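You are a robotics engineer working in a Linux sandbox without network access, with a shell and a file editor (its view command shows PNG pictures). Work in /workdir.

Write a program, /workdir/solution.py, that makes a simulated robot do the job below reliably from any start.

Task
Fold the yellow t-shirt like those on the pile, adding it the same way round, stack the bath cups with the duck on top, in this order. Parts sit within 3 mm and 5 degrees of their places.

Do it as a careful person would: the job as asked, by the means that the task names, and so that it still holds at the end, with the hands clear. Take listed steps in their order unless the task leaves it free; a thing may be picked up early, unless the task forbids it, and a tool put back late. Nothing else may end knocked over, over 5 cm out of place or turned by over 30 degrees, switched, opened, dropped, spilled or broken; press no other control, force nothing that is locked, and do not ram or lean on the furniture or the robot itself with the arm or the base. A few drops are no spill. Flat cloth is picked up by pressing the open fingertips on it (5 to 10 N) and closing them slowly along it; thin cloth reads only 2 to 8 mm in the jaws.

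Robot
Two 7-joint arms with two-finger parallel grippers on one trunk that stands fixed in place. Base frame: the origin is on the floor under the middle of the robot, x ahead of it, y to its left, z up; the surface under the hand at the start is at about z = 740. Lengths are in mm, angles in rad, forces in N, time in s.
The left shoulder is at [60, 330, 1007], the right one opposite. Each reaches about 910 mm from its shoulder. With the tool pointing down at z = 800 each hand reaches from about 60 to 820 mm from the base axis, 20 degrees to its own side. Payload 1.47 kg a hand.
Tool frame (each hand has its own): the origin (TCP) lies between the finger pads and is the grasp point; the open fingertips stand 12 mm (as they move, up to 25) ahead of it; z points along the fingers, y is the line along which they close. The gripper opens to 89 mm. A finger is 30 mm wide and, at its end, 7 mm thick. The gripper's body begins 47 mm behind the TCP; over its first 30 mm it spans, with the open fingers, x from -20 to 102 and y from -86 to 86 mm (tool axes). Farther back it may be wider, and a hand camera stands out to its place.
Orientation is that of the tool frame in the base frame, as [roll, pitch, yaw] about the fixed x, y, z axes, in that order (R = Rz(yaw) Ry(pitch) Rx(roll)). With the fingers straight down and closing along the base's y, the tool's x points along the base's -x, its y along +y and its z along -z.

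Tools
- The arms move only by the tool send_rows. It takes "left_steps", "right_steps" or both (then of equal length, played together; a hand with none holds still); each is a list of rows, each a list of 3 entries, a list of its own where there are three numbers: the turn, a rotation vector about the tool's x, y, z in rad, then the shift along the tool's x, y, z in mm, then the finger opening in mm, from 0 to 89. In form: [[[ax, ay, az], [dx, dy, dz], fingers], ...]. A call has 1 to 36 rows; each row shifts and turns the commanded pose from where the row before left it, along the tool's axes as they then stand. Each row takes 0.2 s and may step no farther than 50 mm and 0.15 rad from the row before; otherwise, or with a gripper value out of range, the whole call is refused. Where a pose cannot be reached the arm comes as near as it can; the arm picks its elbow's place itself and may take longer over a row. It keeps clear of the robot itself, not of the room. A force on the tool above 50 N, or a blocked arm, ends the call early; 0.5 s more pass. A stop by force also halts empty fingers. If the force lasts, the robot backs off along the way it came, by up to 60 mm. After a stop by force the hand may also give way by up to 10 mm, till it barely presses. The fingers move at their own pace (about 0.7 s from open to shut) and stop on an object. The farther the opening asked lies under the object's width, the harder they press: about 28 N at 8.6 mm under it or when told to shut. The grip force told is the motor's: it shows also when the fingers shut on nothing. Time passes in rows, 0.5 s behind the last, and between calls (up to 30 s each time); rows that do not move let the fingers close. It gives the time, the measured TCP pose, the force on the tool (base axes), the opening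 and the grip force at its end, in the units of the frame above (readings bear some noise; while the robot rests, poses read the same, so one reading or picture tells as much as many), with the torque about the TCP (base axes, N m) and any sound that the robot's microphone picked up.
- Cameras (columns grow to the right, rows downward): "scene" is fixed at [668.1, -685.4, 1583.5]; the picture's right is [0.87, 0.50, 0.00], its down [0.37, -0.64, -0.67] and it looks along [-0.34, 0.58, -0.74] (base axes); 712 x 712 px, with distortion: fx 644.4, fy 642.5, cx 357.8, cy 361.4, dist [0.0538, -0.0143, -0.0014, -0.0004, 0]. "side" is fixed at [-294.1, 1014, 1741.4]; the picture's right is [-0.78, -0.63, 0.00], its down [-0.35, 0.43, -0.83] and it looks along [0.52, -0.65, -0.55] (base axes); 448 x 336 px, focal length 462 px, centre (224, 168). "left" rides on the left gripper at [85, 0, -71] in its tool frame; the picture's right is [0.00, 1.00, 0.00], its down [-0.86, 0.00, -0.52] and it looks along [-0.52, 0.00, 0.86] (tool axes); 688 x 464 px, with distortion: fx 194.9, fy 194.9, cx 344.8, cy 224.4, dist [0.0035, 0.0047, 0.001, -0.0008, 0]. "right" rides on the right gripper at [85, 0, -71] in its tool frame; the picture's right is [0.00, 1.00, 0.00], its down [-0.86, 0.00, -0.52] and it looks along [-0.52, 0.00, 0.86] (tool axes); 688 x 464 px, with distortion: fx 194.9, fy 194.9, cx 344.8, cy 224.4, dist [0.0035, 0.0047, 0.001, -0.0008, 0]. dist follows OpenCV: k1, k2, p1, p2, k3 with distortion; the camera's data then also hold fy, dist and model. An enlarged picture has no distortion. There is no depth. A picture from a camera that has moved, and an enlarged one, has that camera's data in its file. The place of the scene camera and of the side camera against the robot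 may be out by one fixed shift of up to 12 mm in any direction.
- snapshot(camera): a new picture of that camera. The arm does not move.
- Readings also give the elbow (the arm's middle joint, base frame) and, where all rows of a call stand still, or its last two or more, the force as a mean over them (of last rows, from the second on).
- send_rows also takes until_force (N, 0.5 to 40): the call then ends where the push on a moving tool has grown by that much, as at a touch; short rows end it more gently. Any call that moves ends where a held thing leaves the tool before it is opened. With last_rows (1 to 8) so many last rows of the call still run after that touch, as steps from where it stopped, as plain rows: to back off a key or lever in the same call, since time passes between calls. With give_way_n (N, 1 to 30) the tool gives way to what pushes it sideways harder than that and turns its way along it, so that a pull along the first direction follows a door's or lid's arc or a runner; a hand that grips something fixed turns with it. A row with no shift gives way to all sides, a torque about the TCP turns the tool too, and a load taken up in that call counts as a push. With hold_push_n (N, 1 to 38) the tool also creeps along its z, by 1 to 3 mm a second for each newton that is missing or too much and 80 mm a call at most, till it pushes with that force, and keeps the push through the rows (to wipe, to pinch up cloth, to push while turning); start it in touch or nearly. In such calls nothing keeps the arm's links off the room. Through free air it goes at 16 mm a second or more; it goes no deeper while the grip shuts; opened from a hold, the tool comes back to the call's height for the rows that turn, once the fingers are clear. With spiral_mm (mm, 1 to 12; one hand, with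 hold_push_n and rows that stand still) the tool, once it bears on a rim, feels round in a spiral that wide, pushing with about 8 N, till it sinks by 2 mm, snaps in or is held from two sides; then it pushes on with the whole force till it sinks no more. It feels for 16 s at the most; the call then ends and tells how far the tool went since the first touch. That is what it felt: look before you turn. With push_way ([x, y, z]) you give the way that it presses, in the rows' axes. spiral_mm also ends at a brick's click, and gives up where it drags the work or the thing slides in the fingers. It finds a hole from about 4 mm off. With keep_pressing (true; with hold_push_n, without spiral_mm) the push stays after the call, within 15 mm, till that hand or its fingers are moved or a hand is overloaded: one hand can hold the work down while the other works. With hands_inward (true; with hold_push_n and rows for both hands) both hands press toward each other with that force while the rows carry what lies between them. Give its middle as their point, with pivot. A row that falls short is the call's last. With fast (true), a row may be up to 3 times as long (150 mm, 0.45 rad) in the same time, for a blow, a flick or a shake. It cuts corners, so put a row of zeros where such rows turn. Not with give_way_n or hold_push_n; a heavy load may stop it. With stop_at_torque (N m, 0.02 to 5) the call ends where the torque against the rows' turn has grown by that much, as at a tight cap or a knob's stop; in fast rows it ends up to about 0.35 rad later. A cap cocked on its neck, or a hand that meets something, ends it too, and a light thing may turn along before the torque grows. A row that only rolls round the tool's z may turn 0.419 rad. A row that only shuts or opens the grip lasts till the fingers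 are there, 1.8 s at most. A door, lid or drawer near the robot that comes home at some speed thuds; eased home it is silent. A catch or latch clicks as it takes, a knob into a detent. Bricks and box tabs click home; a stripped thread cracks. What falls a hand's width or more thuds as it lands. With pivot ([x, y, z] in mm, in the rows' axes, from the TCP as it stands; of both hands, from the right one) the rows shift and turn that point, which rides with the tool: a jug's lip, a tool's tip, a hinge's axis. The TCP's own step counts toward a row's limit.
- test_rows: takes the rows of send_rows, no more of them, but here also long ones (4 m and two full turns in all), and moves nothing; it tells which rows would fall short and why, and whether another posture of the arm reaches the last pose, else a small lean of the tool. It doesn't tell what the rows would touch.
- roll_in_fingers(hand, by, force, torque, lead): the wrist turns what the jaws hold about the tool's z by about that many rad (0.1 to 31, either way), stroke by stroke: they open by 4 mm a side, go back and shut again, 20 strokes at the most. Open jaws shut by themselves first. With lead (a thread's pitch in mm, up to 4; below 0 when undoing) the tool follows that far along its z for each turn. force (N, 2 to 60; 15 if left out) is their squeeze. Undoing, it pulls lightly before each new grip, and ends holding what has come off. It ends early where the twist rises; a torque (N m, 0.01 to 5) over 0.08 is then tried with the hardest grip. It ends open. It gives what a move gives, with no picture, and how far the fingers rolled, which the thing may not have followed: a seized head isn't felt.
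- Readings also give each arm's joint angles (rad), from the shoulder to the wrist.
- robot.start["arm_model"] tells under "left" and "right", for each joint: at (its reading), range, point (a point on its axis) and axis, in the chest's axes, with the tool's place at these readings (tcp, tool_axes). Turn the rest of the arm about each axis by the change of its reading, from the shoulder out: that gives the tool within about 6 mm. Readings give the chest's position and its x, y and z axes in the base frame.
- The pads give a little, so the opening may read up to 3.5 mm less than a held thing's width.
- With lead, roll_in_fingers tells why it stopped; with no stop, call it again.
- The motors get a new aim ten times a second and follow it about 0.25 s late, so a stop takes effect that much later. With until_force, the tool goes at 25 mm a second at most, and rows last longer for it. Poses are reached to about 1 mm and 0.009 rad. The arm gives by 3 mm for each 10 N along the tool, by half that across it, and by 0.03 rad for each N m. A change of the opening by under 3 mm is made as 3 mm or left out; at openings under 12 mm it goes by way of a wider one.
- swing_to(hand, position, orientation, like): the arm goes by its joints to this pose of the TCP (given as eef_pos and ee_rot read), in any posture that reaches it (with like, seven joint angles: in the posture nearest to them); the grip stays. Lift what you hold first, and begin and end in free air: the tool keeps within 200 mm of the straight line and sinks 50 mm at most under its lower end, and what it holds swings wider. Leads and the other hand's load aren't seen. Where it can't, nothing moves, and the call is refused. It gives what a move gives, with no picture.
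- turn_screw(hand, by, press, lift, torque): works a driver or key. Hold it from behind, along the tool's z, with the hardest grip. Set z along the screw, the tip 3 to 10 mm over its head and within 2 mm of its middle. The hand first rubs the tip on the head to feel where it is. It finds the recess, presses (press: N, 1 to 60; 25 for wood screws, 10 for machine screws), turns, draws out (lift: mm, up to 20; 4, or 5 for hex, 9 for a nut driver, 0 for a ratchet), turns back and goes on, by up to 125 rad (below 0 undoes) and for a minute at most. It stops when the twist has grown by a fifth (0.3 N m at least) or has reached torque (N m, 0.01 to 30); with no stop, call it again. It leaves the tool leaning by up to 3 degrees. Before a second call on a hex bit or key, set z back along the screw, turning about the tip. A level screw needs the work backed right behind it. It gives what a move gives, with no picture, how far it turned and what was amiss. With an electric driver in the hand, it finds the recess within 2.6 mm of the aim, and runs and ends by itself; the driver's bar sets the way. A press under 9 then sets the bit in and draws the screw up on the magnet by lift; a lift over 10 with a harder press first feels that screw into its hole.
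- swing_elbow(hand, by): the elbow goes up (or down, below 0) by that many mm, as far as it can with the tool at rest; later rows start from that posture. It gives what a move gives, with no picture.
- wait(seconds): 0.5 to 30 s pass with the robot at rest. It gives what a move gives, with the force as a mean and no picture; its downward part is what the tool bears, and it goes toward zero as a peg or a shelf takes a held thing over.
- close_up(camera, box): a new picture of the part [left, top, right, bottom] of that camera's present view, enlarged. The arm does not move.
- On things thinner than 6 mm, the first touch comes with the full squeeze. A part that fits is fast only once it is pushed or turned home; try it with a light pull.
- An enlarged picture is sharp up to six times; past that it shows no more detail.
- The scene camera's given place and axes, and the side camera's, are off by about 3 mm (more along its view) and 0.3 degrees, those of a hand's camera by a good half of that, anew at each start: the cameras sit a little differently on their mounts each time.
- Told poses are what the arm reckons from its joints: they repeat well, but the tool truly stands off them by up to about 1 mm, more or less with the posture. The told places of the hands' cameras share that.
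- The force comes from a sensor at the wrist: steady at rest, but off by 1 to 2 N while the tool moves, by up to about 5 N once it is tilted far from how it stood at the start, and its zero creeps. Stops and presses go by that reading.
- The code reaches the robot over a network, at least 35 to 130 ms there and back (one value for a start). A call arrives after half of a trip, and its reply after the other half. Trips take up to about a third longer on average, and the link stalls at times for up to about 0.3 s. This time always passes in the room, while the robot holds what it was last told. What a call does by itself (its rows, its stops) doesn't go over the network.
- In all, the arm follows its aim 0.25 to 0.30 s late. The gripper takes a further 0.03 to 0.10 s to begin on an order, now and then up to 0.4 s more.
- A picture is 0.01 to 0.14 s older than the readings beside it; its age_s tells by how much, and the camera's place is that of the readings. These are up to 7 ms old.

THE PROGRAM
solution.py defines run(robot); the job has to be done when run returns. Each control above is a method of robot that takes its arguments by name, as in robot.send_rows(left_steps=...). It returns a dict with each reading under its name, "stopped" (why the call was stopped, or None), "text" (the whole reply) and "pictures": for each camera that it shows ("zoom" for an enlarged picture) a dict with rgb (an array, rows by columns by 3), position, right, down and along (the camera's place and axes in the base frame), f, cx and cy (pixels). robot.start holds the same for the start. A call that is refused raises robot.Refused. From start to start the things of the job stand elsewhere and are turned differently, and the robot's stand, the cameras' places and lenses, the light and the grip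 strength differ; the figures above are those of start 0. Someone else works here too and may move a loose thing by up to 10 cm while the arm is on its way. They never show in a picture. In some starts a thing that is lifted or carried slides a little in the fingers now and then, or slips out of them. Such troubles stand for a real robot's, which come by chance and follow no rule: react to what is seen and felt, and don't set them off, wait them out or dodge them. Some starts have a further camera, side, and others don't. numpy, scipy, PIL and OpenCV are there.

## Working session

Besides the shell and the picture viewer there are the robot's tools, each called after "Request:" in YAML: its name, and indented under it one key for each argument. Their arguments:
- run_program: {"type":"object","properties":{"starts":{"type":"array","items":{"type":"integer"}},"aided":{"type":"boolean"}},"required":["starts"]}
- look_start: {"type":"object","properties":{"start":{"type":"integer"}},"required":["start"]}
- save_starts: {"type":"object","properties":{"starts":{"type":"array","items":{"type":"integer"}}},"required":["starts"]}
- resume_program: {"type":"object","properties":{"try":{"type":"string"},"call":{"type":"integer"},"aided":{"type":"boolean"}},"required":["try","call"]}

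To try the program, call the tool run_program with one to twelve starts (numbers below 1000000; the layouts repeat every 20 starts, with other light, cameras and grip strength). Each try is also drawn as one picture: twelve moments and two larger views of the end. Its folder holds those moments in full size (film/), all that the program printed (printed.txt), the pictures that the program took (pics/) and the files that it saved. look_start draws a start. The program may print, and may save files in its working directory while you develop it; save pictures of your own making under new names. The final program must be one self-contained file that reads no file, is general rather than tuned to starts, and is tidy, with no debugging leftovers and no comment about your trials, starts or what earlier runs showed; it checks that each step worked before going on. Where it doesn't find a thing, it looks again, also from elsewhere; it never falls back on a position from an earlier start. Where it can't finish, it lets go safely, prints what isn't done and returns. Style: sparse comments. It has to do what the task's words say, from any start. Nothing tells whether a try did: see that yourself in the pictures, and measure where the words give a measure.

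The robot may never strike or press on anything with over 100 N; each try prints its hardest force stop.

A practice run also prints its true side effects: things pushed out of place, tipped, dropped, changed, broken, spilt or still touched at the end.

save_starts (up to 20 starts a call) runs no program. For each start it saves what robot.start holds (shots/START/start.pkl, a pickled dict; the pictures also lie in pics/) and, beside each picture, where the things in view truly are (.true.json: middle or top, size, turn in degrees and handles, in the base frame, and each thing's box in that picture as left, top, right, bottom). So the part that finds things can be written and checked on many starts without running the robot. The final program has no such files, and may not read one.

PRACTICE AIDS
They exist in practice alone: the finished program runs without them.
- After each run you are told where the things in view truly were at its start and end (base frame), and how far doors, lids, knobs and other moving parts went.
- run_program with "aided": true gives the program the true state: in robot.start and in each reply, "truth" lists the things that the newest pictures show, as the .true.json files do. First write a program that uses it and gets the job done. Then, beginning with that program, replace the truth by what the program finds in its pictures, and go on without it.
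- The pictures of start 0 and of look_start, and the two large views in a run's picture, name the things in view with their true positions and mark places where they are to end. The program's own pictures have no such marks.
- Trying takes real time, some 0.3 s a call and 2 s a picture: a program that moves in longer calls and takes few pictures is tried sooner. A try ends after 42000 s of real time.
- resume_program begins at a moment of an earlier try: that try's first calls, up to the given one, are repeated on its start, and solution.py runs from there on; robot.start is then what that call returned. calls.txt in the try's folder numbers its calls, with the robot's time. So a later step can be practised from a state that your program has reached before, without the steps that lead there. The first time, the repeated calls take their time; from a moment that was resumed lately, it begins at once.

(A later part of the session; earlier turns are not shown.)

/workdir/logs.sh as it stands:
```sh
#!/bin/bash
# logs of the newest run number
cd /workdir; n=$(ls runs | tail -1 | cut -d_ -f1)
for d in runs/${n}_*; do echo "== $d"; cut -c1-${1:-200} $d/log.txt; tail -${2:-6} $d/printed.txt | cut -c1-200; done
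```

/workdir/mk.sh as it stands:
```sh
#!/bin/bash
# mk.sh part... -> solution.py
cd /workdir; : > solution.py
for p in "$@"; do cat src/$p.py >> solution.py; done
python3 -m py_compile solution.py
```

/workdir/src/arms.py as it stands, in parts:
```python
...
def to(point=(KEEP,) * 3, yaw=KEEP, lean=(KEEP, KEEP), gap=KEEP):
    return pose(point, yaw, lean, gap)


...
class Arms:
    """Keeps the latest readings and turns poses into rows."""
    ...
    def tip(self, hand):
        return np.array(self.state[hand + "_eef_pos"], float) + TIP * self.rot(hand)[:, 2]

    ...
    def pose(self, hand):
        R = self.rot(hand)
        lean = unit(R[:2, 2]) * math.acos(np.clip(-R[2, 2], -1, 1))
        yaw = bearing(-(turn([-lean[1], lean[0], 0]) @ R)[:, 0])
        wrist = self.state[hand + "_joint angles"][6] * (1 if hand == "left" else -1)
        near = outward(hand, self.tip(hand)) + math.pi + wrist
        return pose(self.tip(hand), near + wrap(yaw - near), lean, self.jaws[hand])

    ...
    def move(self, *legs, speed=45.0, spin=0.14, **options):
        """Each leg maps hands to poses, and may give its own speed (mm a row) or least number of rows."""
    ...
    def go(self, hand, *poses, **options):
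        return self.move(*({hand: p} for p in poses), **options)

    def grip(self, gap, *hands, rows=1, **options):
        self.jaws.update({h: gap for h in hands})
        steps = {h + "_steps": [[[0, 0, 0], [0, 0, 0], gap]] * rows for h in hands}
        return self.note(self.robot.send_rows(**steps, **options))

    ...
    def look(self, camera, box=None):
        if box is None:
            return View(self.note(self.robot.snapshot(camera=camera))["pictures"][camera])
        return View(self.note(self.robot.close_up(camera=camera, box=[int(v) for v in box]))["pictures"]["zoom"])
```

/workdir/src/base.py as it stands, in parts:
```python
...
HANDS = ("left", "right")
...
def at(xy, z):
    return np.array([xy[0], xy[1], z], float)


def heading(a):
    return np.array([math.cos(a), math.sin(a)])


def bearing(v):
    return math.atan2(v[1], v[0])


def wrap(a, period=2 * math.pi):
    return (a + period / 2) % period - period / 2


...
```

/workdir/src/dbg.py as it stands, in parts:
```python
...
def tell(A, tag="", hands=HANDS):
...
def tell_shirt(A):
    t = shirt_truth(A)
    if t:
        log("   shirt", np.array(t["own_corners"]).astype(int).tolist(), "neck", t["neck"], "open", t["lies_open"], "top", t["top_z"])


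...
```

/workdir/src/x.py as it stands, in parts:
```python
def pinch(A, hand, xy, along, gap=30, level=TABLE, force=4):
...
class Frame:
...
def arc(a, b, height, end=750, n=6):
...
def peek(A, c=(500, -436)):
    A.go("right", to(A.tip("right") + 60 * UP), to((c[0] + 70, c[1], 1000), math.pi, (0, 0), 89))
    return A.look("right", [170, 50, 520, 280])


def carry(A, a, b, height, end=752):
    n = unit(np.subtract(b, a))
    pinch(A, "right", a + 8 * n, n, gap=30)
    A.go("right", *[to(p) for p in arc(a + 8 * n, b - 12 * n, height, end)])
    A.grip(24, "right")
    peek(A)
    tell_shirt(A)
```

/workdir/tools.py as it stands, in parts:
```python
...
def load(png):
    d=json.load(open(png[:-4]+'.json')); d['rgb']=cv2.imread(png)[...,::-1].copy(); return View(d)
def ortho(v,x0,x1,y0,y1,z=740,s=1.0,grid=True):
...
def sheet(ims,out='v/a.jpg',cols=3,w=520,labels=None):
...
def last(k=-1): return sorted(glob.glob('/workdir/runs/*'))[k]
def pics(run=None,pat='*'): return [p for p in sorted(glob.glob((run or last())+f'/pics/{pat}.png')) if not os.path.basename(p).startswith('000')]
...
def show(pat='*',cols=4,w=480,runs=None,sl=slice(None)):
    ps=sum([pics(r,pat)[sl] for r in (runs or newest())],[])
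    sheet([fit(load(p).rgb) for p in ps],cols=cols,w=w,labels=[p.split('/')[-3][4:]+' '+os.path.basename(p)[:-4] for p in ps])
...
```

Request:
resume_program:
  try: "007_start11"
  call: 19
  aided: true

```text
start 11: the program ran to its end; ended at 71 s after 14 calls; force stops 0; side effects: none; picture: runs/013_start11/film.png
truly, at the start (base frame, mm): yellow t-shirt middle [412.0, -392.0, 773.0], its own corners (two of the hem, then the upper outer ends) [[467.0, -362.0, 742.0], [420.0, -375.0, 742.0], [335.0, -342.0, 744.0], [445.0, -494.0, 741.0]], the middle of its top edge [334.0, -435.0, 750.0], 24% lying open; orange bath cup middle [364.0, 208.0, 756.0], turned 72.0 degrees; green bath cup middle [740.0, 58.0, 756.0], turned 74.0 degrees; teal bath cup middle [661.0, 102.0, 756.0], turned 116.0 degrees; blue bath cup middle [361.0, 62.0, 756.0], turned 74.0 degrees; purple bath cup middle [684.0, 219.0, 756.0], turned 127.0 degrees; toy duck middle [483.0, 220.0, 760.0], turned -49.0 degrees; red bath cup middle [500.0, 130.0, 756.0], turned 90.0 degrees; folded pink t-shirt middle [629.0, -114.0, 790.0], turned -54.0 degrees; folded cream t-shirt middle [633.0, -121.0, 770.0], turned -53.0 degrees; folded blue t-shirt middle [634.0, -113.0, 750.0], turned -56.0 degrees; red square bottle middle [485.0, 525.0, 792.0], turned -87.0 degrees
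truly, at the end (base frame, mm): yellow t-shirt middle [476.0, -562.0, 753.0], its own corners (two of the hem, then the upper outer ends) [[297.0, -535.0, 764.0], [432.0, -574.0, 745.0], [701.0, -534.0, 749.0], [379.0, -600.0, 742.0]], the middle of its top edge [533.0, -645.0, 742.0], 50% lying open; orange bath cup middle [364.0, 208.0, 756.0], turned 72.0 degrees; green bath cup middle [740.0, 58.0, 756.0], turned 74.0 degrees; teal bath cup middle [661.0, 102.0, 756.0], turned 116.0 degrees; blue bath cup middle [361.0, 62.0, 756.0], turned 74.0 degrees; purple bath cup middle [684.0, 219.0, 756.0], turned 127.0 degrees; toy duck middle [483.0, 220.0, 760.0], turned -49.0 degrees; folded pink t-shirt middle [633.0, -112.0, 790.0], turned -54.0 degrees; folded cream t-shirt middle [635.0, -120.0, 770.0], turned -53.0 degrees; red bath cup middle [500.0, 130.0, 756.0], turned 90.0 degrees; folded blue t-shirt middle [635.0, -112.0, 750.0], turned -56.0 degrees
```

```bash
cd /workdir; ./logs.sh 220 0; python3 -c "
from tools import *
show(sl=slice(-3,None),cols=3,w=520)"
```

```text
== runs/013_start11
[76|54.0] touch R[ 370 -353  742] y3.90 l0.00 o29.9 f[-0.4  0.7  2.7] STOP stopped in row 1 (right hand): the force on the tool changed by as much as was asked; the 
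[84|55.2] shut R[ 371 -353  743] y3.90 l0.00 o2.0 f[ 0.4 -0.3  1.5]
238.95699652130642 1.3308557511575252
[112|59.6] both L[ 368 -341 1141] y4.47 l0.51 o40.5 f[1.  1.2 0.3] R[ 408 -573 1182] y5.22 l0.00 o2.0 f[-0.2  0.3 -0.4]
   shirt [[349, -555, 788], [433, -560, 906], [414, -584, 1184], [429, -593, 776]] neck [392.0, -651.0, 977.0] open 0.14 top 1189.0
[147|64.8] laid L[ 616 -301  754] y4.47 l0.55 o40.5 f[-2.3  2.1  6.9] R[ 695 -524  750] y5.23 l0.01 o2.0 f[-0.9 -0.3  0.9]
   shirt [[298, -535, 764], [432, -574, 746], [701, -536, 752], [379, -600, 742]] neck [534.0, -645.0, 743.0] open 0.51 top 778.0
[163|70.6] end L[381 -97 945] y4.47 l0.02 o24.5 f[ 0.2 -0.3 -0.2] R[ 590 -430 1079] y3.14 l0.00 o88.7 f[-0.1  0.   0.2]
   shirt [[297, -535, 764], [432, -574, 745], [701, -534, 749], [379, -600, 742]] neck [533.0, -645.0, 742.0] open 0.5 top 777.0
```

View /workdir/v/a.jpg

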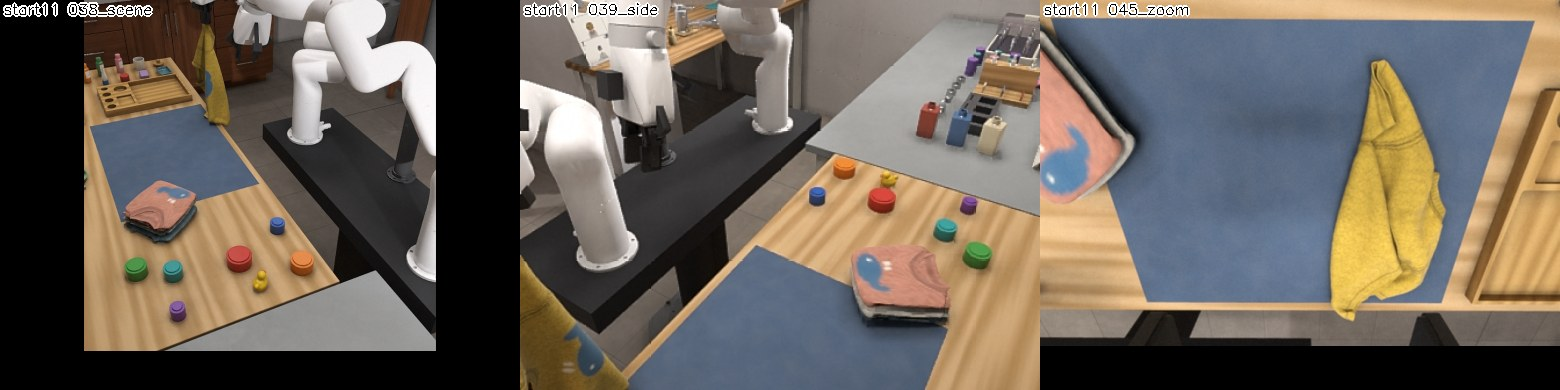

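Request:
resume_program:
  try: "007_start11"
  call: 18
  aided: true

```text
start 11: the program ran to its end; ended at 73 s after 14 calls; force stops 0; side effects: none; picture: runs/014_start11/film.png
truly, at the start (base frame, mm): yellow t-shirt middle [412.0, -392.0, 773.0], its own corners (two of the hem, then the upper outer ends) [[467.0, -362.0, 742.0], [420.0, -375.0, 742.0], [335.0, -342.0, 744.0], [445.0, -494.0, 741.0]], the middle of its top edge [334.0, -435.0, 750.0], 24% lying open; orange bath cup middle [364.0, 208.0, 756.0], turned 72.0 degrees; green bath cup middle [740.0, 58.0, 756.0], turned 74.0 degrees; teal bath cup middle [661.0, 102.0, 756.0], turned 116.0 degrees; blue bath cup middle [361.0, 62.0, 756.0], turned 74.0 degrees; purple bath cup middle [684.0, 219.0, 756.0], turned 127.0 degrees; toy duck middle [483.0, 220.0, 760.0], turned -49.0 degrees; red bath cup middle [500.0, 130.0, 756.0], turned 90.0 degrees; folded pink t-shirt middle [629.0, -114.0, 790.0], turned -54.0 degrees; folded cream t-shirt middle [633.0, -121.0, 770.0], turned -53.0 degrees; folded blue t-shirt middle [634.0, -113.0, 750.0], turned -56.0 degrees; red square bottle middle [485.0, 525.0, 792.0], turned -87.0 degrees
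truly, at the end (base frame, mm): yellow t-shirt middle [523.0, -450.0, 743.0], its own corners (two of the hem, then the upper outer ends) [[415.0, -285.0, 742.0], [639.0, -287.0, 756.0], [718.0, -532.0, 746.0], [317.0, -518.0, 747.0]], the middle of its top edge [516.0, -608.0, 744.0], 95% lying open; orange bath cup middle [364.0, 208.0, 756.0], turned 72.0 degrees; green bath cup middle [740.0, 58.0, 756.0], turned 74.0 degrees; teal bath cup middle [661.0, 102.0, 756.0], turned 116.0 degrees; blue bath cup middle [361.0, 62.0, 756.0], turned 74.0 degrees; purple bath cup middle [684.0, 219.0, 756.0], turned 127.0 degrees; toy duck middle [483.0, 220.0, 760.0], turned -49.0 degrees; folded pink t-shirt middle [633.0, -112.0, 790.0], turned -53.0 degrees; folded cream t-shirt middle [636.0, -119.0, 770.0], turned -52.0 degrees; red bath cup middle [500.0, 130.0, 756.0], turned 90.0 degrees; folded blue t-shirt middle [636.0, -112.0, 750.0], turned -55.0 degrees
```

```bash
cd /workdir; ./logs.sh 220 0; python3 -c "
from tools import *
show(sl=slice(-3,None),cols=3,w=520)"
```

```text
== runs/014_start11
[94|52.8] touch R[ 370 -353  742] y3.90 l0.00 o30.3 f[-0.6  0.5  2.3] STOP stopped in row 1 (right hand): the force on the tool changed by as much as was asked; the 
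[100|53.8] shut R[ 371 -353  743] y3.90 l0.00 o2.4 f[ 0.5 -0.4  1.7]
238.7096913297083 1.3309298985196918
[122|57.6] both L[ 368 -342 1140] y4.47 l0.51 o3.1 f[1.  1.3 0.3] R[ 408 -576 1180] y5.23 l0.00 o2.4 f[ 0.   0.1 -0.5]
   shirt [[353, -312, 926], [367, -345, 1141], [415, -588, 1186], [404, -504, 793]] neck [445.0, -611.0, 974.0] open 0.13 top 1188.0
[169|64.6] laid L[ 615 -300  751] y4.47 l0.55 o3.1 f[-0.2 -0.9  4.1] R[ 695 -526  749] y5.23 l0.00 o2.4 f[-0.5  0.2  0.3]
   shirt [[415, -285, 742], [614, -304, 751], [702, -538, 756], [317, -518, 747]] neck [516.0, -608.0, 745.0] open 0.9 top 772.0
[200|71.7] NOT ARRIVED L[380 -97 941] y4.47 l0.02 o24.1 f[ 0.3 -0.2 -0.1] R[ 591 -429 1080] y3.14 l0.00 o88.7 f[-0.4  0.   0.1]
      ["left joints allow a turn about the tool's z of: [5.411, -0.873]", "right joints allow a turn about the tool's z of: [3.142, -3.491]"]
[201|72.5] end L[380 -97 941] y4.47 l0.02 o24.1 f[ 0.3 -0.1  0. ] R[ 590 -430 1080] y3.15 l0.00 o88.7 f[-0.2  0.2  0.2]
   shirt [[415, -285, 742], [639, -287, 756], [718, -532, 746], [317, -518, 747]] neck [516.0, -608.0, 744.0] open 0.95 top 758.0
```

View /workdir/v/a.jpg

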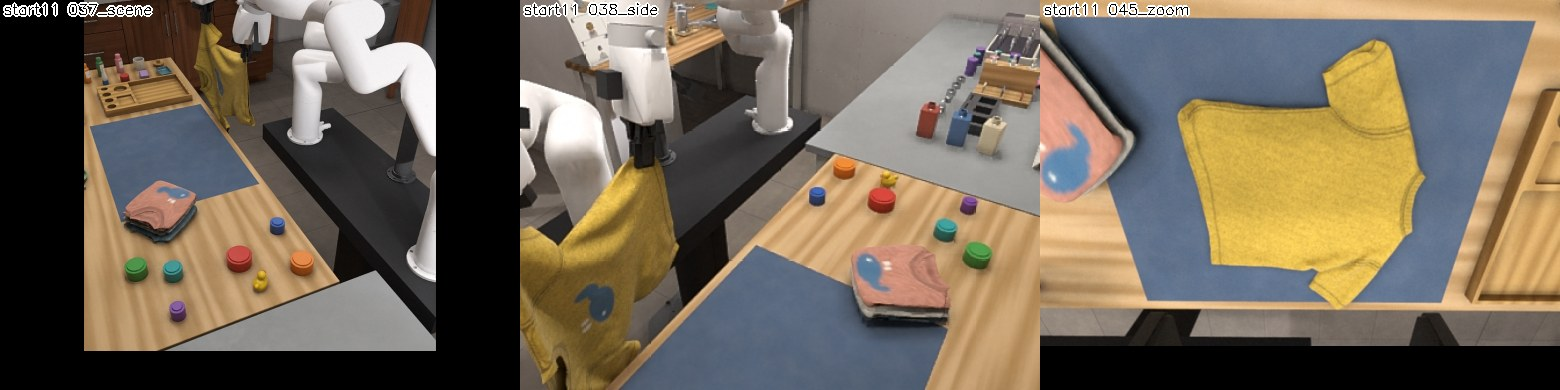

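```bash
cd /workdir; tail -3 runs/014_start11/calls.txt; ls runs/009_start11; cat > src/e.py <<'E'


def run(robot):
    A = Arms(robot)
    F = Frame((515.5, -623), (11, 322))
    for s in (-1, 1):
        carry(A, F(s * 182, 133), F(s * (160 - 182), 133), 60)
    carry(A, F(0, 338), F(0, 18), 90, 756)
    tell(A, "end")
E
./mk.sh base arms dbg x e
```

```text
30 71.7 s send_rows
31 72.5 s send_rows
32 72.6 s close_up
calls.txt
film
film.png
log.txt
pics
printed.txt
solution.py
```

Request:
resume_program:
  try: "014_start11"
  call: 32
  aided: true

```text
start 11: the program ran to its end; ended at 120 s after 21 calls; force stops 0; side effects: none; picture: runs/015_start11/film.png
truly, at the start (base frame, mm): yellow t-shirt middle [412.0, -392.0, 773.0], its own corners (two of the hem, then the upper outer ends) [[467.0, -362.0, 742.0], [420.0, -375.0, 742.0], [335.0, -342.0, 744.0], [445.0, -494.0, 741.0]], the middle of its top edge [334.0, -435.0, 750.0], 24% lying open; orange bath cup middle [364.0, 208.0, 756.0], turned 72.0 degrees; green bath cup middle [740.0, 58.0, 756.0], turned 74.0 degrees; teal bath cup middle [661.0, 102.0, 756.0], turned 116.0 degrees; blue bath cup middle [361.0, 62.0, 756.0], turned 74.0 degrees; purple bath cup middle [684.0, 219.0, 756.0], turned 127.0 degrees; toy duck middle [483.0, 220.0, 760.0], turned -49.0 degrees; red bath cup middle [500.0, 130.0, 756.0], turned 90.0 degrees; folded pink t-shirt middle [629.0, -114.0, 790.0], turned -54.0 degrees; folded cream t-shirt middle [633.0, -121.0, 770.0], turned -53.0 degrees; folded blue t-shirt middle [634.0, -113.0, 750.0], turned -56.0 degrees; red square bottle middle [485.0, 525.0, 792.0], turned -87.0 degrees
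truly, at the end (base frame, mm): yellow t-shirt middle [522.0, -521.0, 754.0], its own corners (two of the hem, then the upper outer ends) [[427.0, -589.0, 745.0], [530.0, -572.0, 765.0], [535.0, -538.0, 755.0], [505.0, -507.0, 755.0]], the middle of its top edge [521.0, -606.0, 742.0], 28% lying open; orange bath cup middle [364.0, 208.0, 756.0], turned 72.0 degrees; green bath cup middle [740.0, 58.0, 756.0], turned 74.0 degrees; teal bath cup middle [661.0, 102.0, 756.0], turned 116.0 degrees; blue bath cup middle [361.0, 62.0, 756.0], turned 74.0 degrees; purple bath cup middle [684.0, 219.0, 756.0], turned 127.0 degrees; toy duck middle [483.0, 220.0, 760.0], turned -49.0 degrees; folded pink t-shirt middle [633.0, -112.0, 790.0], turned -53.0 degrees; folded cream t-shirt middle [636.0, -119.0, 770.0], turned -52.0 degrees; red bath cup middle [500.0, 130.0, 756.0], turned 90.0 degrees; folded blue t-shirt middle [636.0, -112.0, 750.0], turned -55.0 degrees; green flannel middle [892.0, -464.0, 762.0], its own corners [[977.0, -437.0, 744.0], [895.0, -491.0, 743.0], [961.0, -499.0, 761.0], [804.0, -338.0, 745.0]], 23% lying open
```

```bash
cd /workdir; ./logs.sh 150 0; python3 -c "
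from tools import *
show(sl=slice(-3,None),cols=3,w=600)"
```

```text
== runs/015_start11
[238|77.8] touch R[ 347 -484  743] y1.53 l0.00 o29.6 f[-0.7  0.3  3.3] STOP stopped in row 1 (right hand): the force on the tool changed by as much as
[286|83.4] shut R[ 347 -485  742] y1.53 l0.01 o2.7 f[-0.2  0.4  3.9]
   shirt [[433, -282, 757], [636, -288, 756], [716, -532, 747], [504, -496, 771]] neck [513.0, -606.0, 742.0] open 0.75 top 775.0
[333|95.7] touch R[ 694 -496  743] y1.54 l0.00 o29.6 f[-0.4 -0.1  1.3] STOP stopped in row 1 (right hand): the force on the tool changed by as much as
[374|101.3] shut R[ 693 -496  743] y1.54 l0.00 o3.1 f[-1.   0.5  2.1]
   shirt [[434, -286, 757], [596, -278, 750], [533, -518, 774], [503, -500, 756]] neck [522.0, -606.0, 742.0] open 0.54 top 778.0
[421|112.0] touch R[ 528 -294  743] y3.10 l0.00 o30.3 f[-0.1  0.4  1.5] STOP stopped in row 1 (right hand): the force on the tool changed by as much a
[429|113.3] shut R[ 528 -294  743] y3.10 l0.00 o4.1 f[-0.4 -0.8  1.8]
   shirt [[427, -589, 745], [530, -572, 765], [535, -538, 755], [505, -507, 755]] neck [521.0, -606.0, 742.0] open 0.28 top 791.0
[465|119.6] end L[380 -97 941] y4.47 l0.02 o24.1 f[ 0.2 -0.2 -0.1] R[ 571 -436 1000] y3.14 l0.00 o88.7 f[-0.2 -0.2 -0.2]
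```

View /workdir/v/a.jpg

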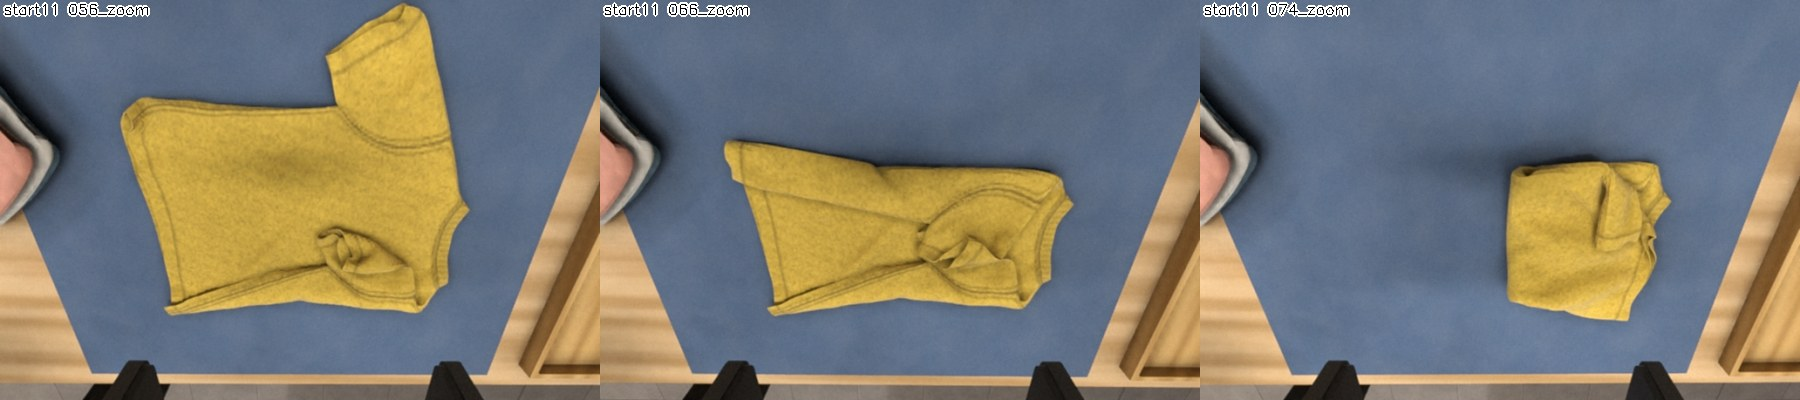

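```bash
cd /workdir; ls runs/015_start11/film; python3 -c "
from tools import *
ps=pics()[-3:]
ims=[ortho(load(p),380,700,-660,-250,z=z,s=0.7) for p,z in zip(ps,(748,750,760))]
f=sorted(glob.glob(last()+'/film/*'))
ims+=[cv2.imread(x)[...,::-1] for x in f[-2:]]
sheet(ims,cols=3,w=585)"
```

```text
00_38s.png
01_45s.png
02_51s.png
03_65s.png
04_72s.png
05_78s.png
06_83s.png
07_90s.png
08_96s.png
09_108s.png
10_116s.png
11_120s.png
```

View /workdir/v/a.jpg

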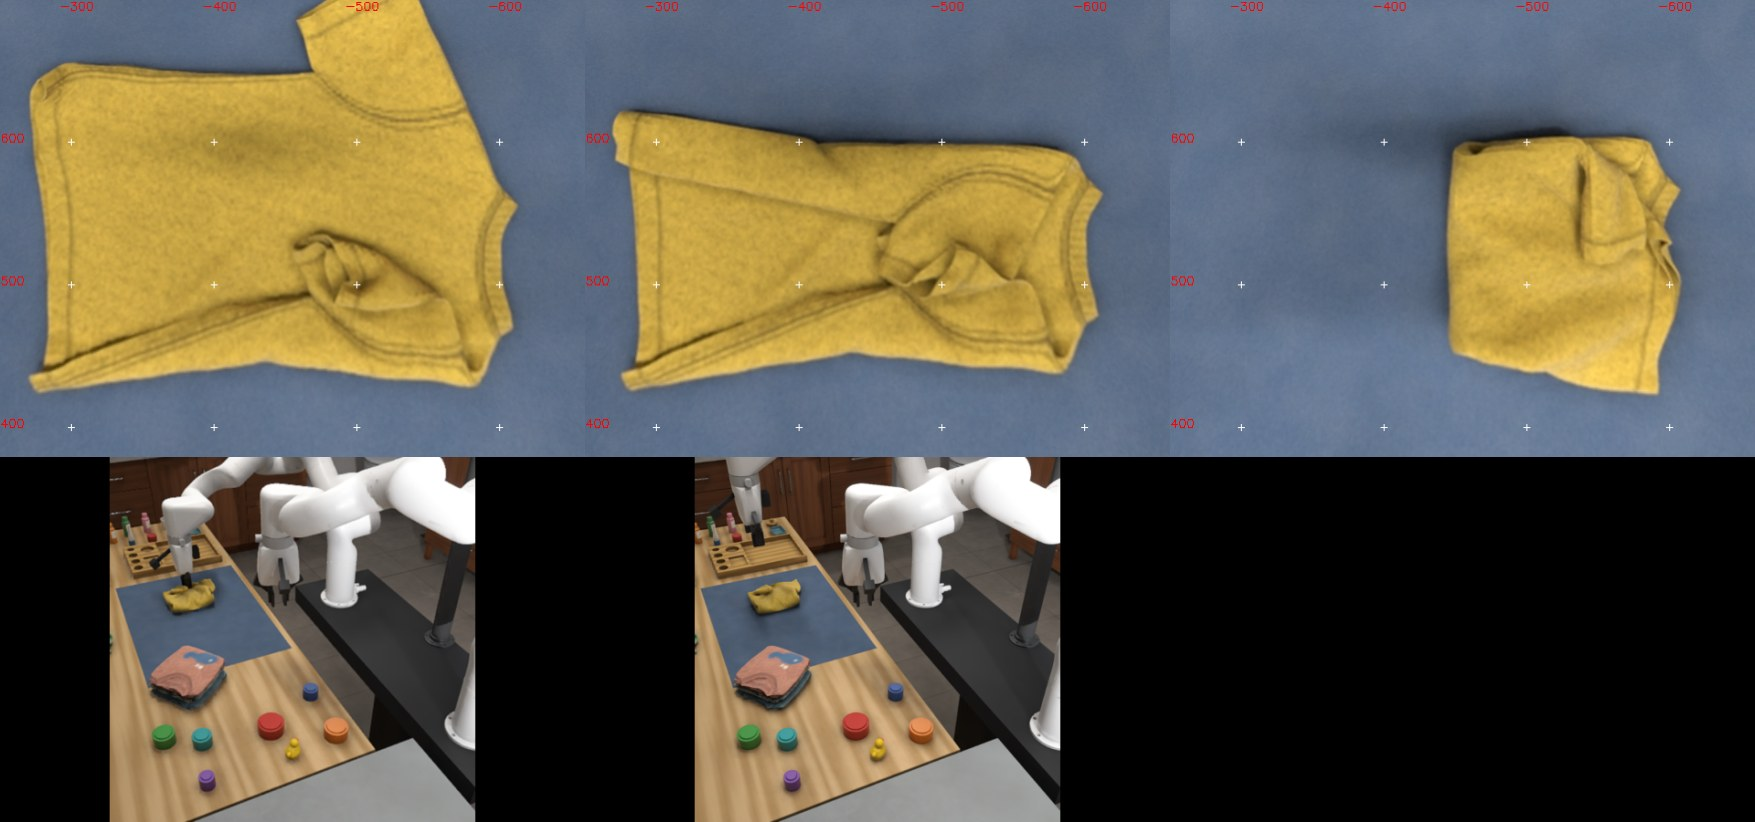

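```bash
cd /workdir; sed -n 24,32p runs/014_start11/calls.txt; cat > src/e.py <<'E'


def side_fold(A, F, s, f=79, roots=None):
    n = -s * F.u
    paths = {}
    for h in HANDS:
        p = A.tip(h)[:2]
        r = (p - F(s * f, 0)) @ -n
        paths[h] = arc(p, p + 2 * r * n, min(0.7 * r + 10, 70), 752 if h == "left" else 754)
    A.move(*({h: to(paths[h][i], lean=(0, 0)) for h in HANDS} for i in range(6)))
    tell(A, "folded")
    A.look("right"); A.look("left")
    A.grip(16, *HANDS)
    A.move({h: to(A.tip(h) + at(35 * n, 0)) for h in HANDS}, speed=20)
    A.move({h: to(A.tip(h) + at(10 * n, 80)) for h in HANDS}, {"left": to((380, -150, 900), lean=(0, 0)), "right": to((570, -436, 1000), math.pi, (0, 0), 89)})
    A.look("right", [170, 50, 520, 280])
    tell_shirt(A)


def run(robot):
    A = Arms(robot)
    F = Frame((515.5, -623), (11, 322))
    side_fold(A, F, 1)
    pinch(A, "left", F(-107, 326), F.u, gap=28)
    pinch(A, "right", F(-192, 108), F.u, gap=28)
    side_fold(A, F, -1)
    tell(A, "end")
E
./mk.sh base arms dbg x e
```

```text
24 57.6 s send_rows
25 60.3 s send_rows
26 60.4 s snapshot
27 60.5 s snapshot
28 64.6 s send_rows
29 67.5 s send_rows
30 71.7 s send_rows
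31 72.5 s send_rows
32 72.6 s close_up
```

Request:
resume_program:
  try: "014_start11"
  call: 28
  aided: true

```text
start 11: the program ran to its end; ended at 103 s after 20 calls; force stops 0; side effects: none; picture: runs/016_start11/film.png
truly, at the start (base frame, mm): yellow t-shirt middle [412.0, -392.0, 773.0], its own corners (two of the hem, then the upper outer ends) [[467.0, -362.0, 742.0], [420.0, -375.0, 742.0], [335.0, -342.0, 744.0], [445.0, -494.0, 741.0]], the middle of its top edge [334.0, -435.0, 750.0], 24% lying open; orange bath cup middle [364.0, 208.0, 756.0], turned 72.0 degrees; green bath cup middle [740.0, 58.0, 756.0], turned 74.0 degrees; teal bath cup middle [661.0, 102.0, 756.0], turned 116.0 degrees; blue bath cup middle [361.0, 62.0, 756.0], turned 74.0 degrees; purple bath cup middle [684.0, 219.0, 756.0], turned 127.0 degrees; toy duck middle [483.0, 220.0, 760.0], turned -49.0 degrees; red bath cup middle [500.0, 130.0, 756.0], turned 90.0 degrees; folded pink t-shirt middle [629.0, -114.0, 790.0], turned -54.0 degrees; folded cream t-shirt middle [633.0, -121.0, 770.0], turned -53.0 degrees; folded blue t-shirt middle [634.0, -113.0, 750.0], turned -56.0 degrees; red square bottle middle [485.0, 525.0, 792.0], turned -87.0 degrees
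truly, at the end (base frame, mm): yellow t-shirt middle [523.0, -449.0, 748.0], its own corners (two of the hem, then the upper outer ends) [[489.0, -286.0, 749.0], [557.0, -284.0, 746.0], [492.0, -525.0, 755.0], [577.0, -530.0, 758.0]], the middle of its top edge [508.0, -607.0, 742.0], 51% lying open; orange bath cup middle [364.0, 208.0, 756.0], turned 72.0 degrees; green bath cup middle [740.0, 58.0, 756.0], turned 74.0 degrees; teal bath cup middle [661.0, 102.0, 756.0], turned 116.0 degrees; blue bath cup middle [361.0, 62.0, 756.0], turned 74.0 degrees; purple bath cup middle [684.0, 219.0, 756.0], turned 127.0 degrees; toy duck middle [483.0, 220.0, 760.0], turned -49.0 degrees; folded pink t-shirt middle [627.0, -114.0, 790.0], turned -56.0 degrees; folded cream t-shirt middle [635.0, -119.0, 770.0], turned -53.0 degrees; folded blue t-shirt middle [635.0, -112.0, 750.0], turned -56.0 degrees; red bath cup middle [500.0, 130.0, 756.0], turned 90.0 degrees; green flannel middle [892.0, -464.0, 762.0], its own corners [[977.0, -437.0, 744.0], [895.0, -491.0, 743.0], [961.0, -499.0, 761.0], [804.0, -338.0, 745.0]], 23% lying open
```

```bash
cd /workdir; ./logs.sh 150 0; python3 -c "
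from tools import *
show(sl=slice(-6,None),cols=3,w=600)"
```

```text
== runs/016_start11
[203|67.8] folded L[ 596 -299  749] y4.47 l0.48 o3.1 f[0.1 0.6 1.4] R[ 501 -519  755] y5.23 l0.01 o2.4 f[-0.1 -0.1  0.1]
   shirt [[415, -285, 742], [556, -284, 747], [489, -525, 754], [317, -518, 747]] neck [515.0, -608.0, 743.0] open 0.74 top 763.0
[237|82.2] touch L[ 420 -294  743] y1.53 l0.03 o28.6 f[ 0.3 -0.2  1.1] STOP stopped in row 1 (left hand): the force on the tool changed by as much as 
[243|83.2] shut L[ 420 -294  743] y1.53 l0.03 o2.4 f[ 0.6 -0.3  1.1]
[275|88.5] touch R[ 328 -509  743] y1.54 l0.00 o28.6 f[-1.4  0.3  3. ] STOP stopped in row 1 (right hand): the force on the tool changed by as much as
[315|94.1] shut R[ 328 -509  743] y1.54 l0.01 o3.1 f[ 0.7 -0.7  2.6]
[336|96.8] folded L[ 475 -296  752] y1.53 l0.15 o2.4 f[ 0.3 -0.1 -0.2] R[ 552 -517  752] y1.54 l0.01 o2.7 f[-0.5  0.   0.4]
   shirt [[489, -286, 749], [557, -284, 746], [492, -525, 755], [577, -530, 758]] neck [508.0, -607.0, 742.0] open 0.51 top 777.0
[361|102.5] end L[ 379 -150  900] y1.53 l0.01 o16.3 f[ 0.3  0.  -0.2] R[ 570 -436 1000] y3.14 l0.00 o88.4 f[-0.3  0.  -0.2]
```

View /workdir/v/a.jpg

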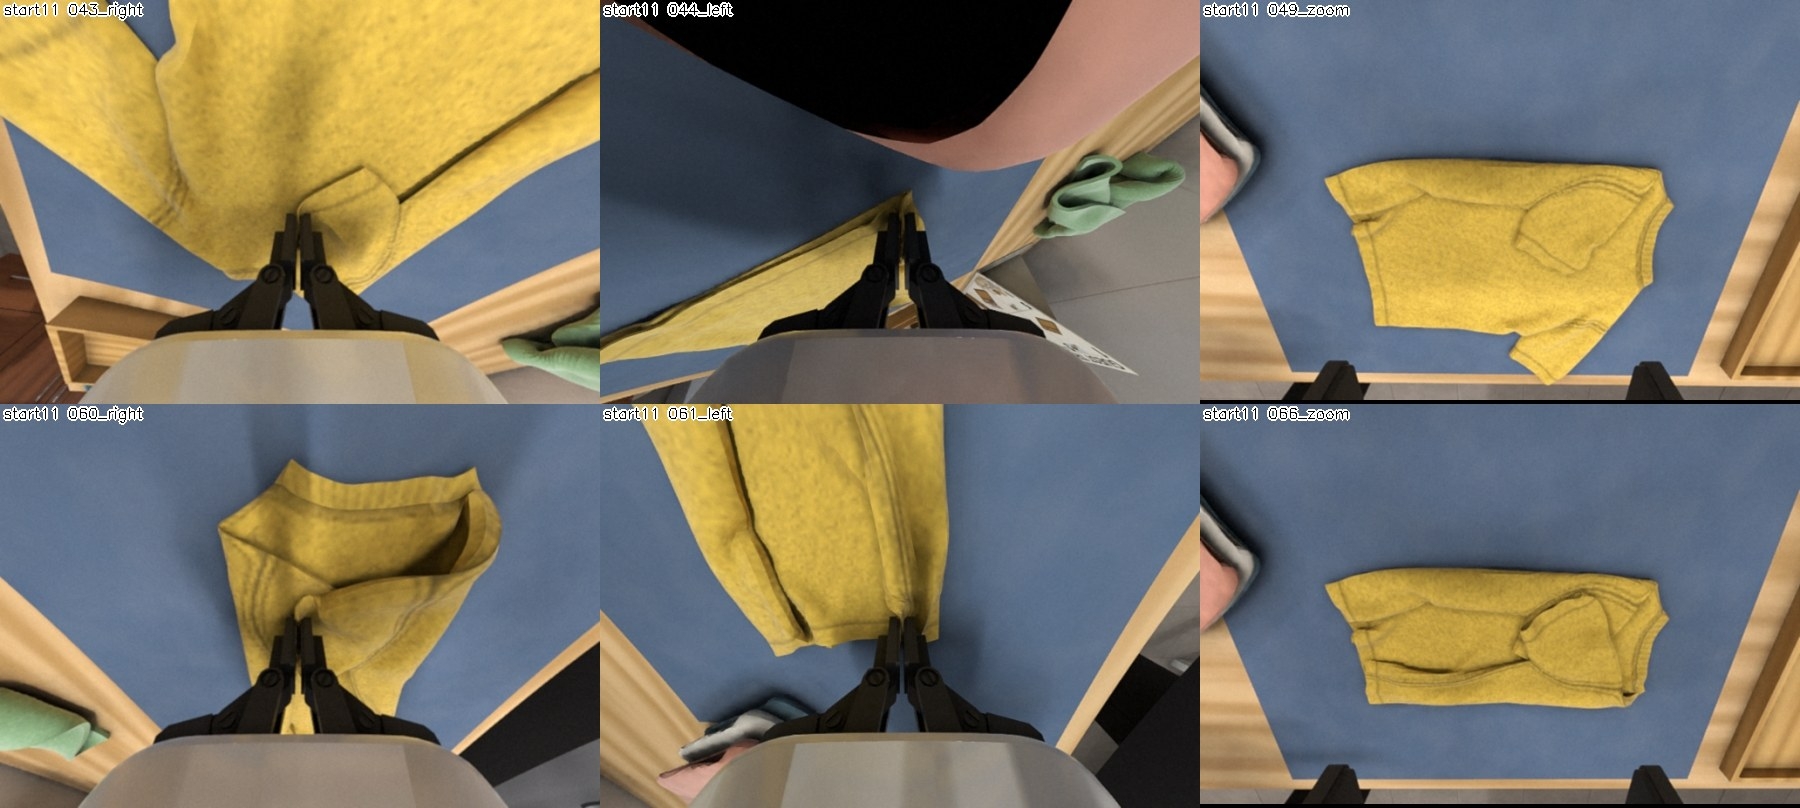

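```bash
cd /workdir; tail -1 runs/016_start11/calls.txt; cat > src/e.py <<'E'


def run(robot):
    A = Arms(robot)
    F = Frame((517, -622), (6, 322))
    pinch(A, "right", F(0, 333), F.v, gap=28)
    A.go("right", *[to(p) for p in arc(F(0, 333), F(0, 28), 100, 756, 8)])
    A.look("right"); A.look("scene")
    A.grip(16, "right")
    A.go("right", to(A.tip("right") - at(35 * F.v, 0)), speed=20)
    peek(A, (500, -500))
    tell_shirt(A)
    pinch(A, "right", F(0, 26), F.v, gap=36, force=5)
    p = A.pose("right")
    d = heading(math.radians(35)); c = np.array([630, -115])
    A.go("right", to(at(F(0, 70), 850)), to(at(F(0, 150), 990)))
    A.look("scene")
    yaw = p[3] + wrap(bearing(-d) - bearing(-F.v))
    A.go("right", to(at(c - 95 * d, 1000), yaw), to(at(c - 95 * d, 965)))
    A.look("scene")
    A.go("right", to(at(c - 20 * d, 925)), to(at(c + 45 * d, 865)), to(at(c + 75 * d, 816)))
    A.grip(16, "right")
    A.go("right", to(A.tip("right") + at(35 * d, 0)), speed=20)
    A.go("right", to(at(c, 900)), to(at(c, 1000), math.pi, gap=89))
    A.look("right", [170, 50, 520, 280]); A.look("scene")
    tell(A, "end"); tell_shirt(A)
E
./mk.sh base arms dbg x e
```

```text
48 102.6 s close_up
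```

Request:
resume_program:
  try: "016_start11"
  call: 48
  aided: true

```text
start 11: the program ran to its end; ended at 139 s after 23 calls; force stops 0; side effects: none; picture: runs/017_start11/film.png
truly, at the start (base frame, mm): yellow t-shirt middle [412.0, -392.0, 773.0], its own corners (two of the hem, then the upper outer ends) [[467.0, -362.0, 742.0], [420.0, -375.0, 742.0], [335.0, -342.0, 744.0], [445.0, -494.0, 741.0]], the middle of its top edge [334.0, -435.0, 750.0], 24% lying open; orange bath cup middle [364.0, 208.0, 756.0], turned 72.0 degrees; green bath cup middle [740.0, 58.0, 756.0], turned 74.0 degrees; teal bath cup middle [661.0, 102.0, 756.0], turned 116.0 degrees; blue bath cup middle [361.0, 62.0, 756.0], turned 74.0 degrees; purple bath cup middle [684.0, 219.0, 756.0], turned 127.0 degrees; toy duck middle [483.0, 220.0, 760.0], turned -49.0 degrees; red bath cup middle [500.0, 130.0, 756.0], turned 90.0 degrees; folded pink t-shirt middle [629.0, -114.0, 790.0], turned -54.0 degrees; folded cream t-shirt middle [633.0, -121.0, 770.0], turned -53.0 degrees; folded blue t-shirt middle [634.0, -113.0, 750.0], turned -56.0 degrees; red square bottle middle [485.0, 525.0, 792.0], turned -87.0 degrees
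truly, at the end (base frame, mm): yellow t-shirt middle [578.0, -175.0, 782.0], its own corners (two of the hem, then the upper outer ends) [[652.0, -134.0, 828.0], [702.0, -81.0, 815.0], [517.0, -202.0, 751.0], [591.0, -247.0, 754.0]], the middle of its top edge [504.0, -282.0, 742.0], 38% lying open; orange bath cup middle [364.0, 208.0, 756.0], turned 72.0 degrees; green bath cup middle [740.0, 58.0, 756.0], turned 74.0 degrees; teal bath cup middle [661.0, 102.0, 756.0], turned 116.0 degrees; blue bath cup middle [361.0, 62.0, 756.0], turned 74.0 degrees; purple bath cup middle [684.0, 219.0, 756.0], turned 127.0 degrees; toy duck middle [483.0, 220.0, 760.0], turned -49.0 degrees; folded pink t-shirt middle [627.0, -114.0, 790.0], turned -56.0 degrees; folded cream t-shirt middle [635.0, -119.0, 770.0], turned -53.0 degrees; folded blue t-shirt middle [635.0, -112.0, 750.0], turned -56.0 degrees; red bath cup middle [500.0, 130.0, 756.0], turned 90.0 degrees
```

```bash
cd /workdir; ./logs.sh 150 0; python3 -c "
from tools import *
ps=pics()[-7:]
ims=[load(p).rgb for p in ps]
ims=[i[40:400,60:600] if 'scene' in p else i for i,p in zip(ims,ps)]
sheet(ims,cols=3,w=600,labels=[p[-13:] for p in ps])"
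```

```text
== runs/017_start11
[245|107.3] touch R[ 523 -289  743] y3.13 l0.00 o27.9 f[-0.4  0.2  1.5] STOP stopped in row 1 (right hand): the force on the tool changed by as much a
[252|108.3] shut R[ 523 -289  744] y3.13 l0.00 o3.1 f[ 0.6 -0.4  2.3]
   shirt [[483, -588, 750], [531, -587, 760], [492, -527, 751], [578, -532, 750]] neck [509.0, -607.0, 742.0] open 0.25 top 795.0
[327|121.2] touch R[ 519 -595  749] y3.12 l0.00 o35.7 f[-1.1  0.1  3.2] STOP stopped in row 1 (right hand): the force on the tool changed by as much a
[376|126.8] shut R[ 518 -596  748] y3.12 l0.00 o3.7 f[-0.4  0.4  1.5]
[448|135.9] NOT ARRIVED L[ 380 -150  900] y1.53 l0.01 o16.3 f[ 0.3 -0.1 -0.2] R[708 -63 816] y2.19 l0.02 o16.0 f[-0.3  0.   0.1]
      ['right hand out of reach, approached as far as the arm can: row 2 (row 2: joint 1 at its end (1 is at the shoulder); short by 15.0 mm and 0.017
[458|138.5] end L[ 380 -150  900] y1.53 l0.01 o16.3 f[ 0.2  0.  -0.2] R[ 630 -115 1001] y3.14 l0.02 o88.4 f[-0.4  0.  -0.3]
   shirt [[652, -134, 828], [702, -81, 815], [517, -202, 751], [591, -247, 754]] neck [504.0, -282.0, 742.0] open 0.38 top 853.0
```

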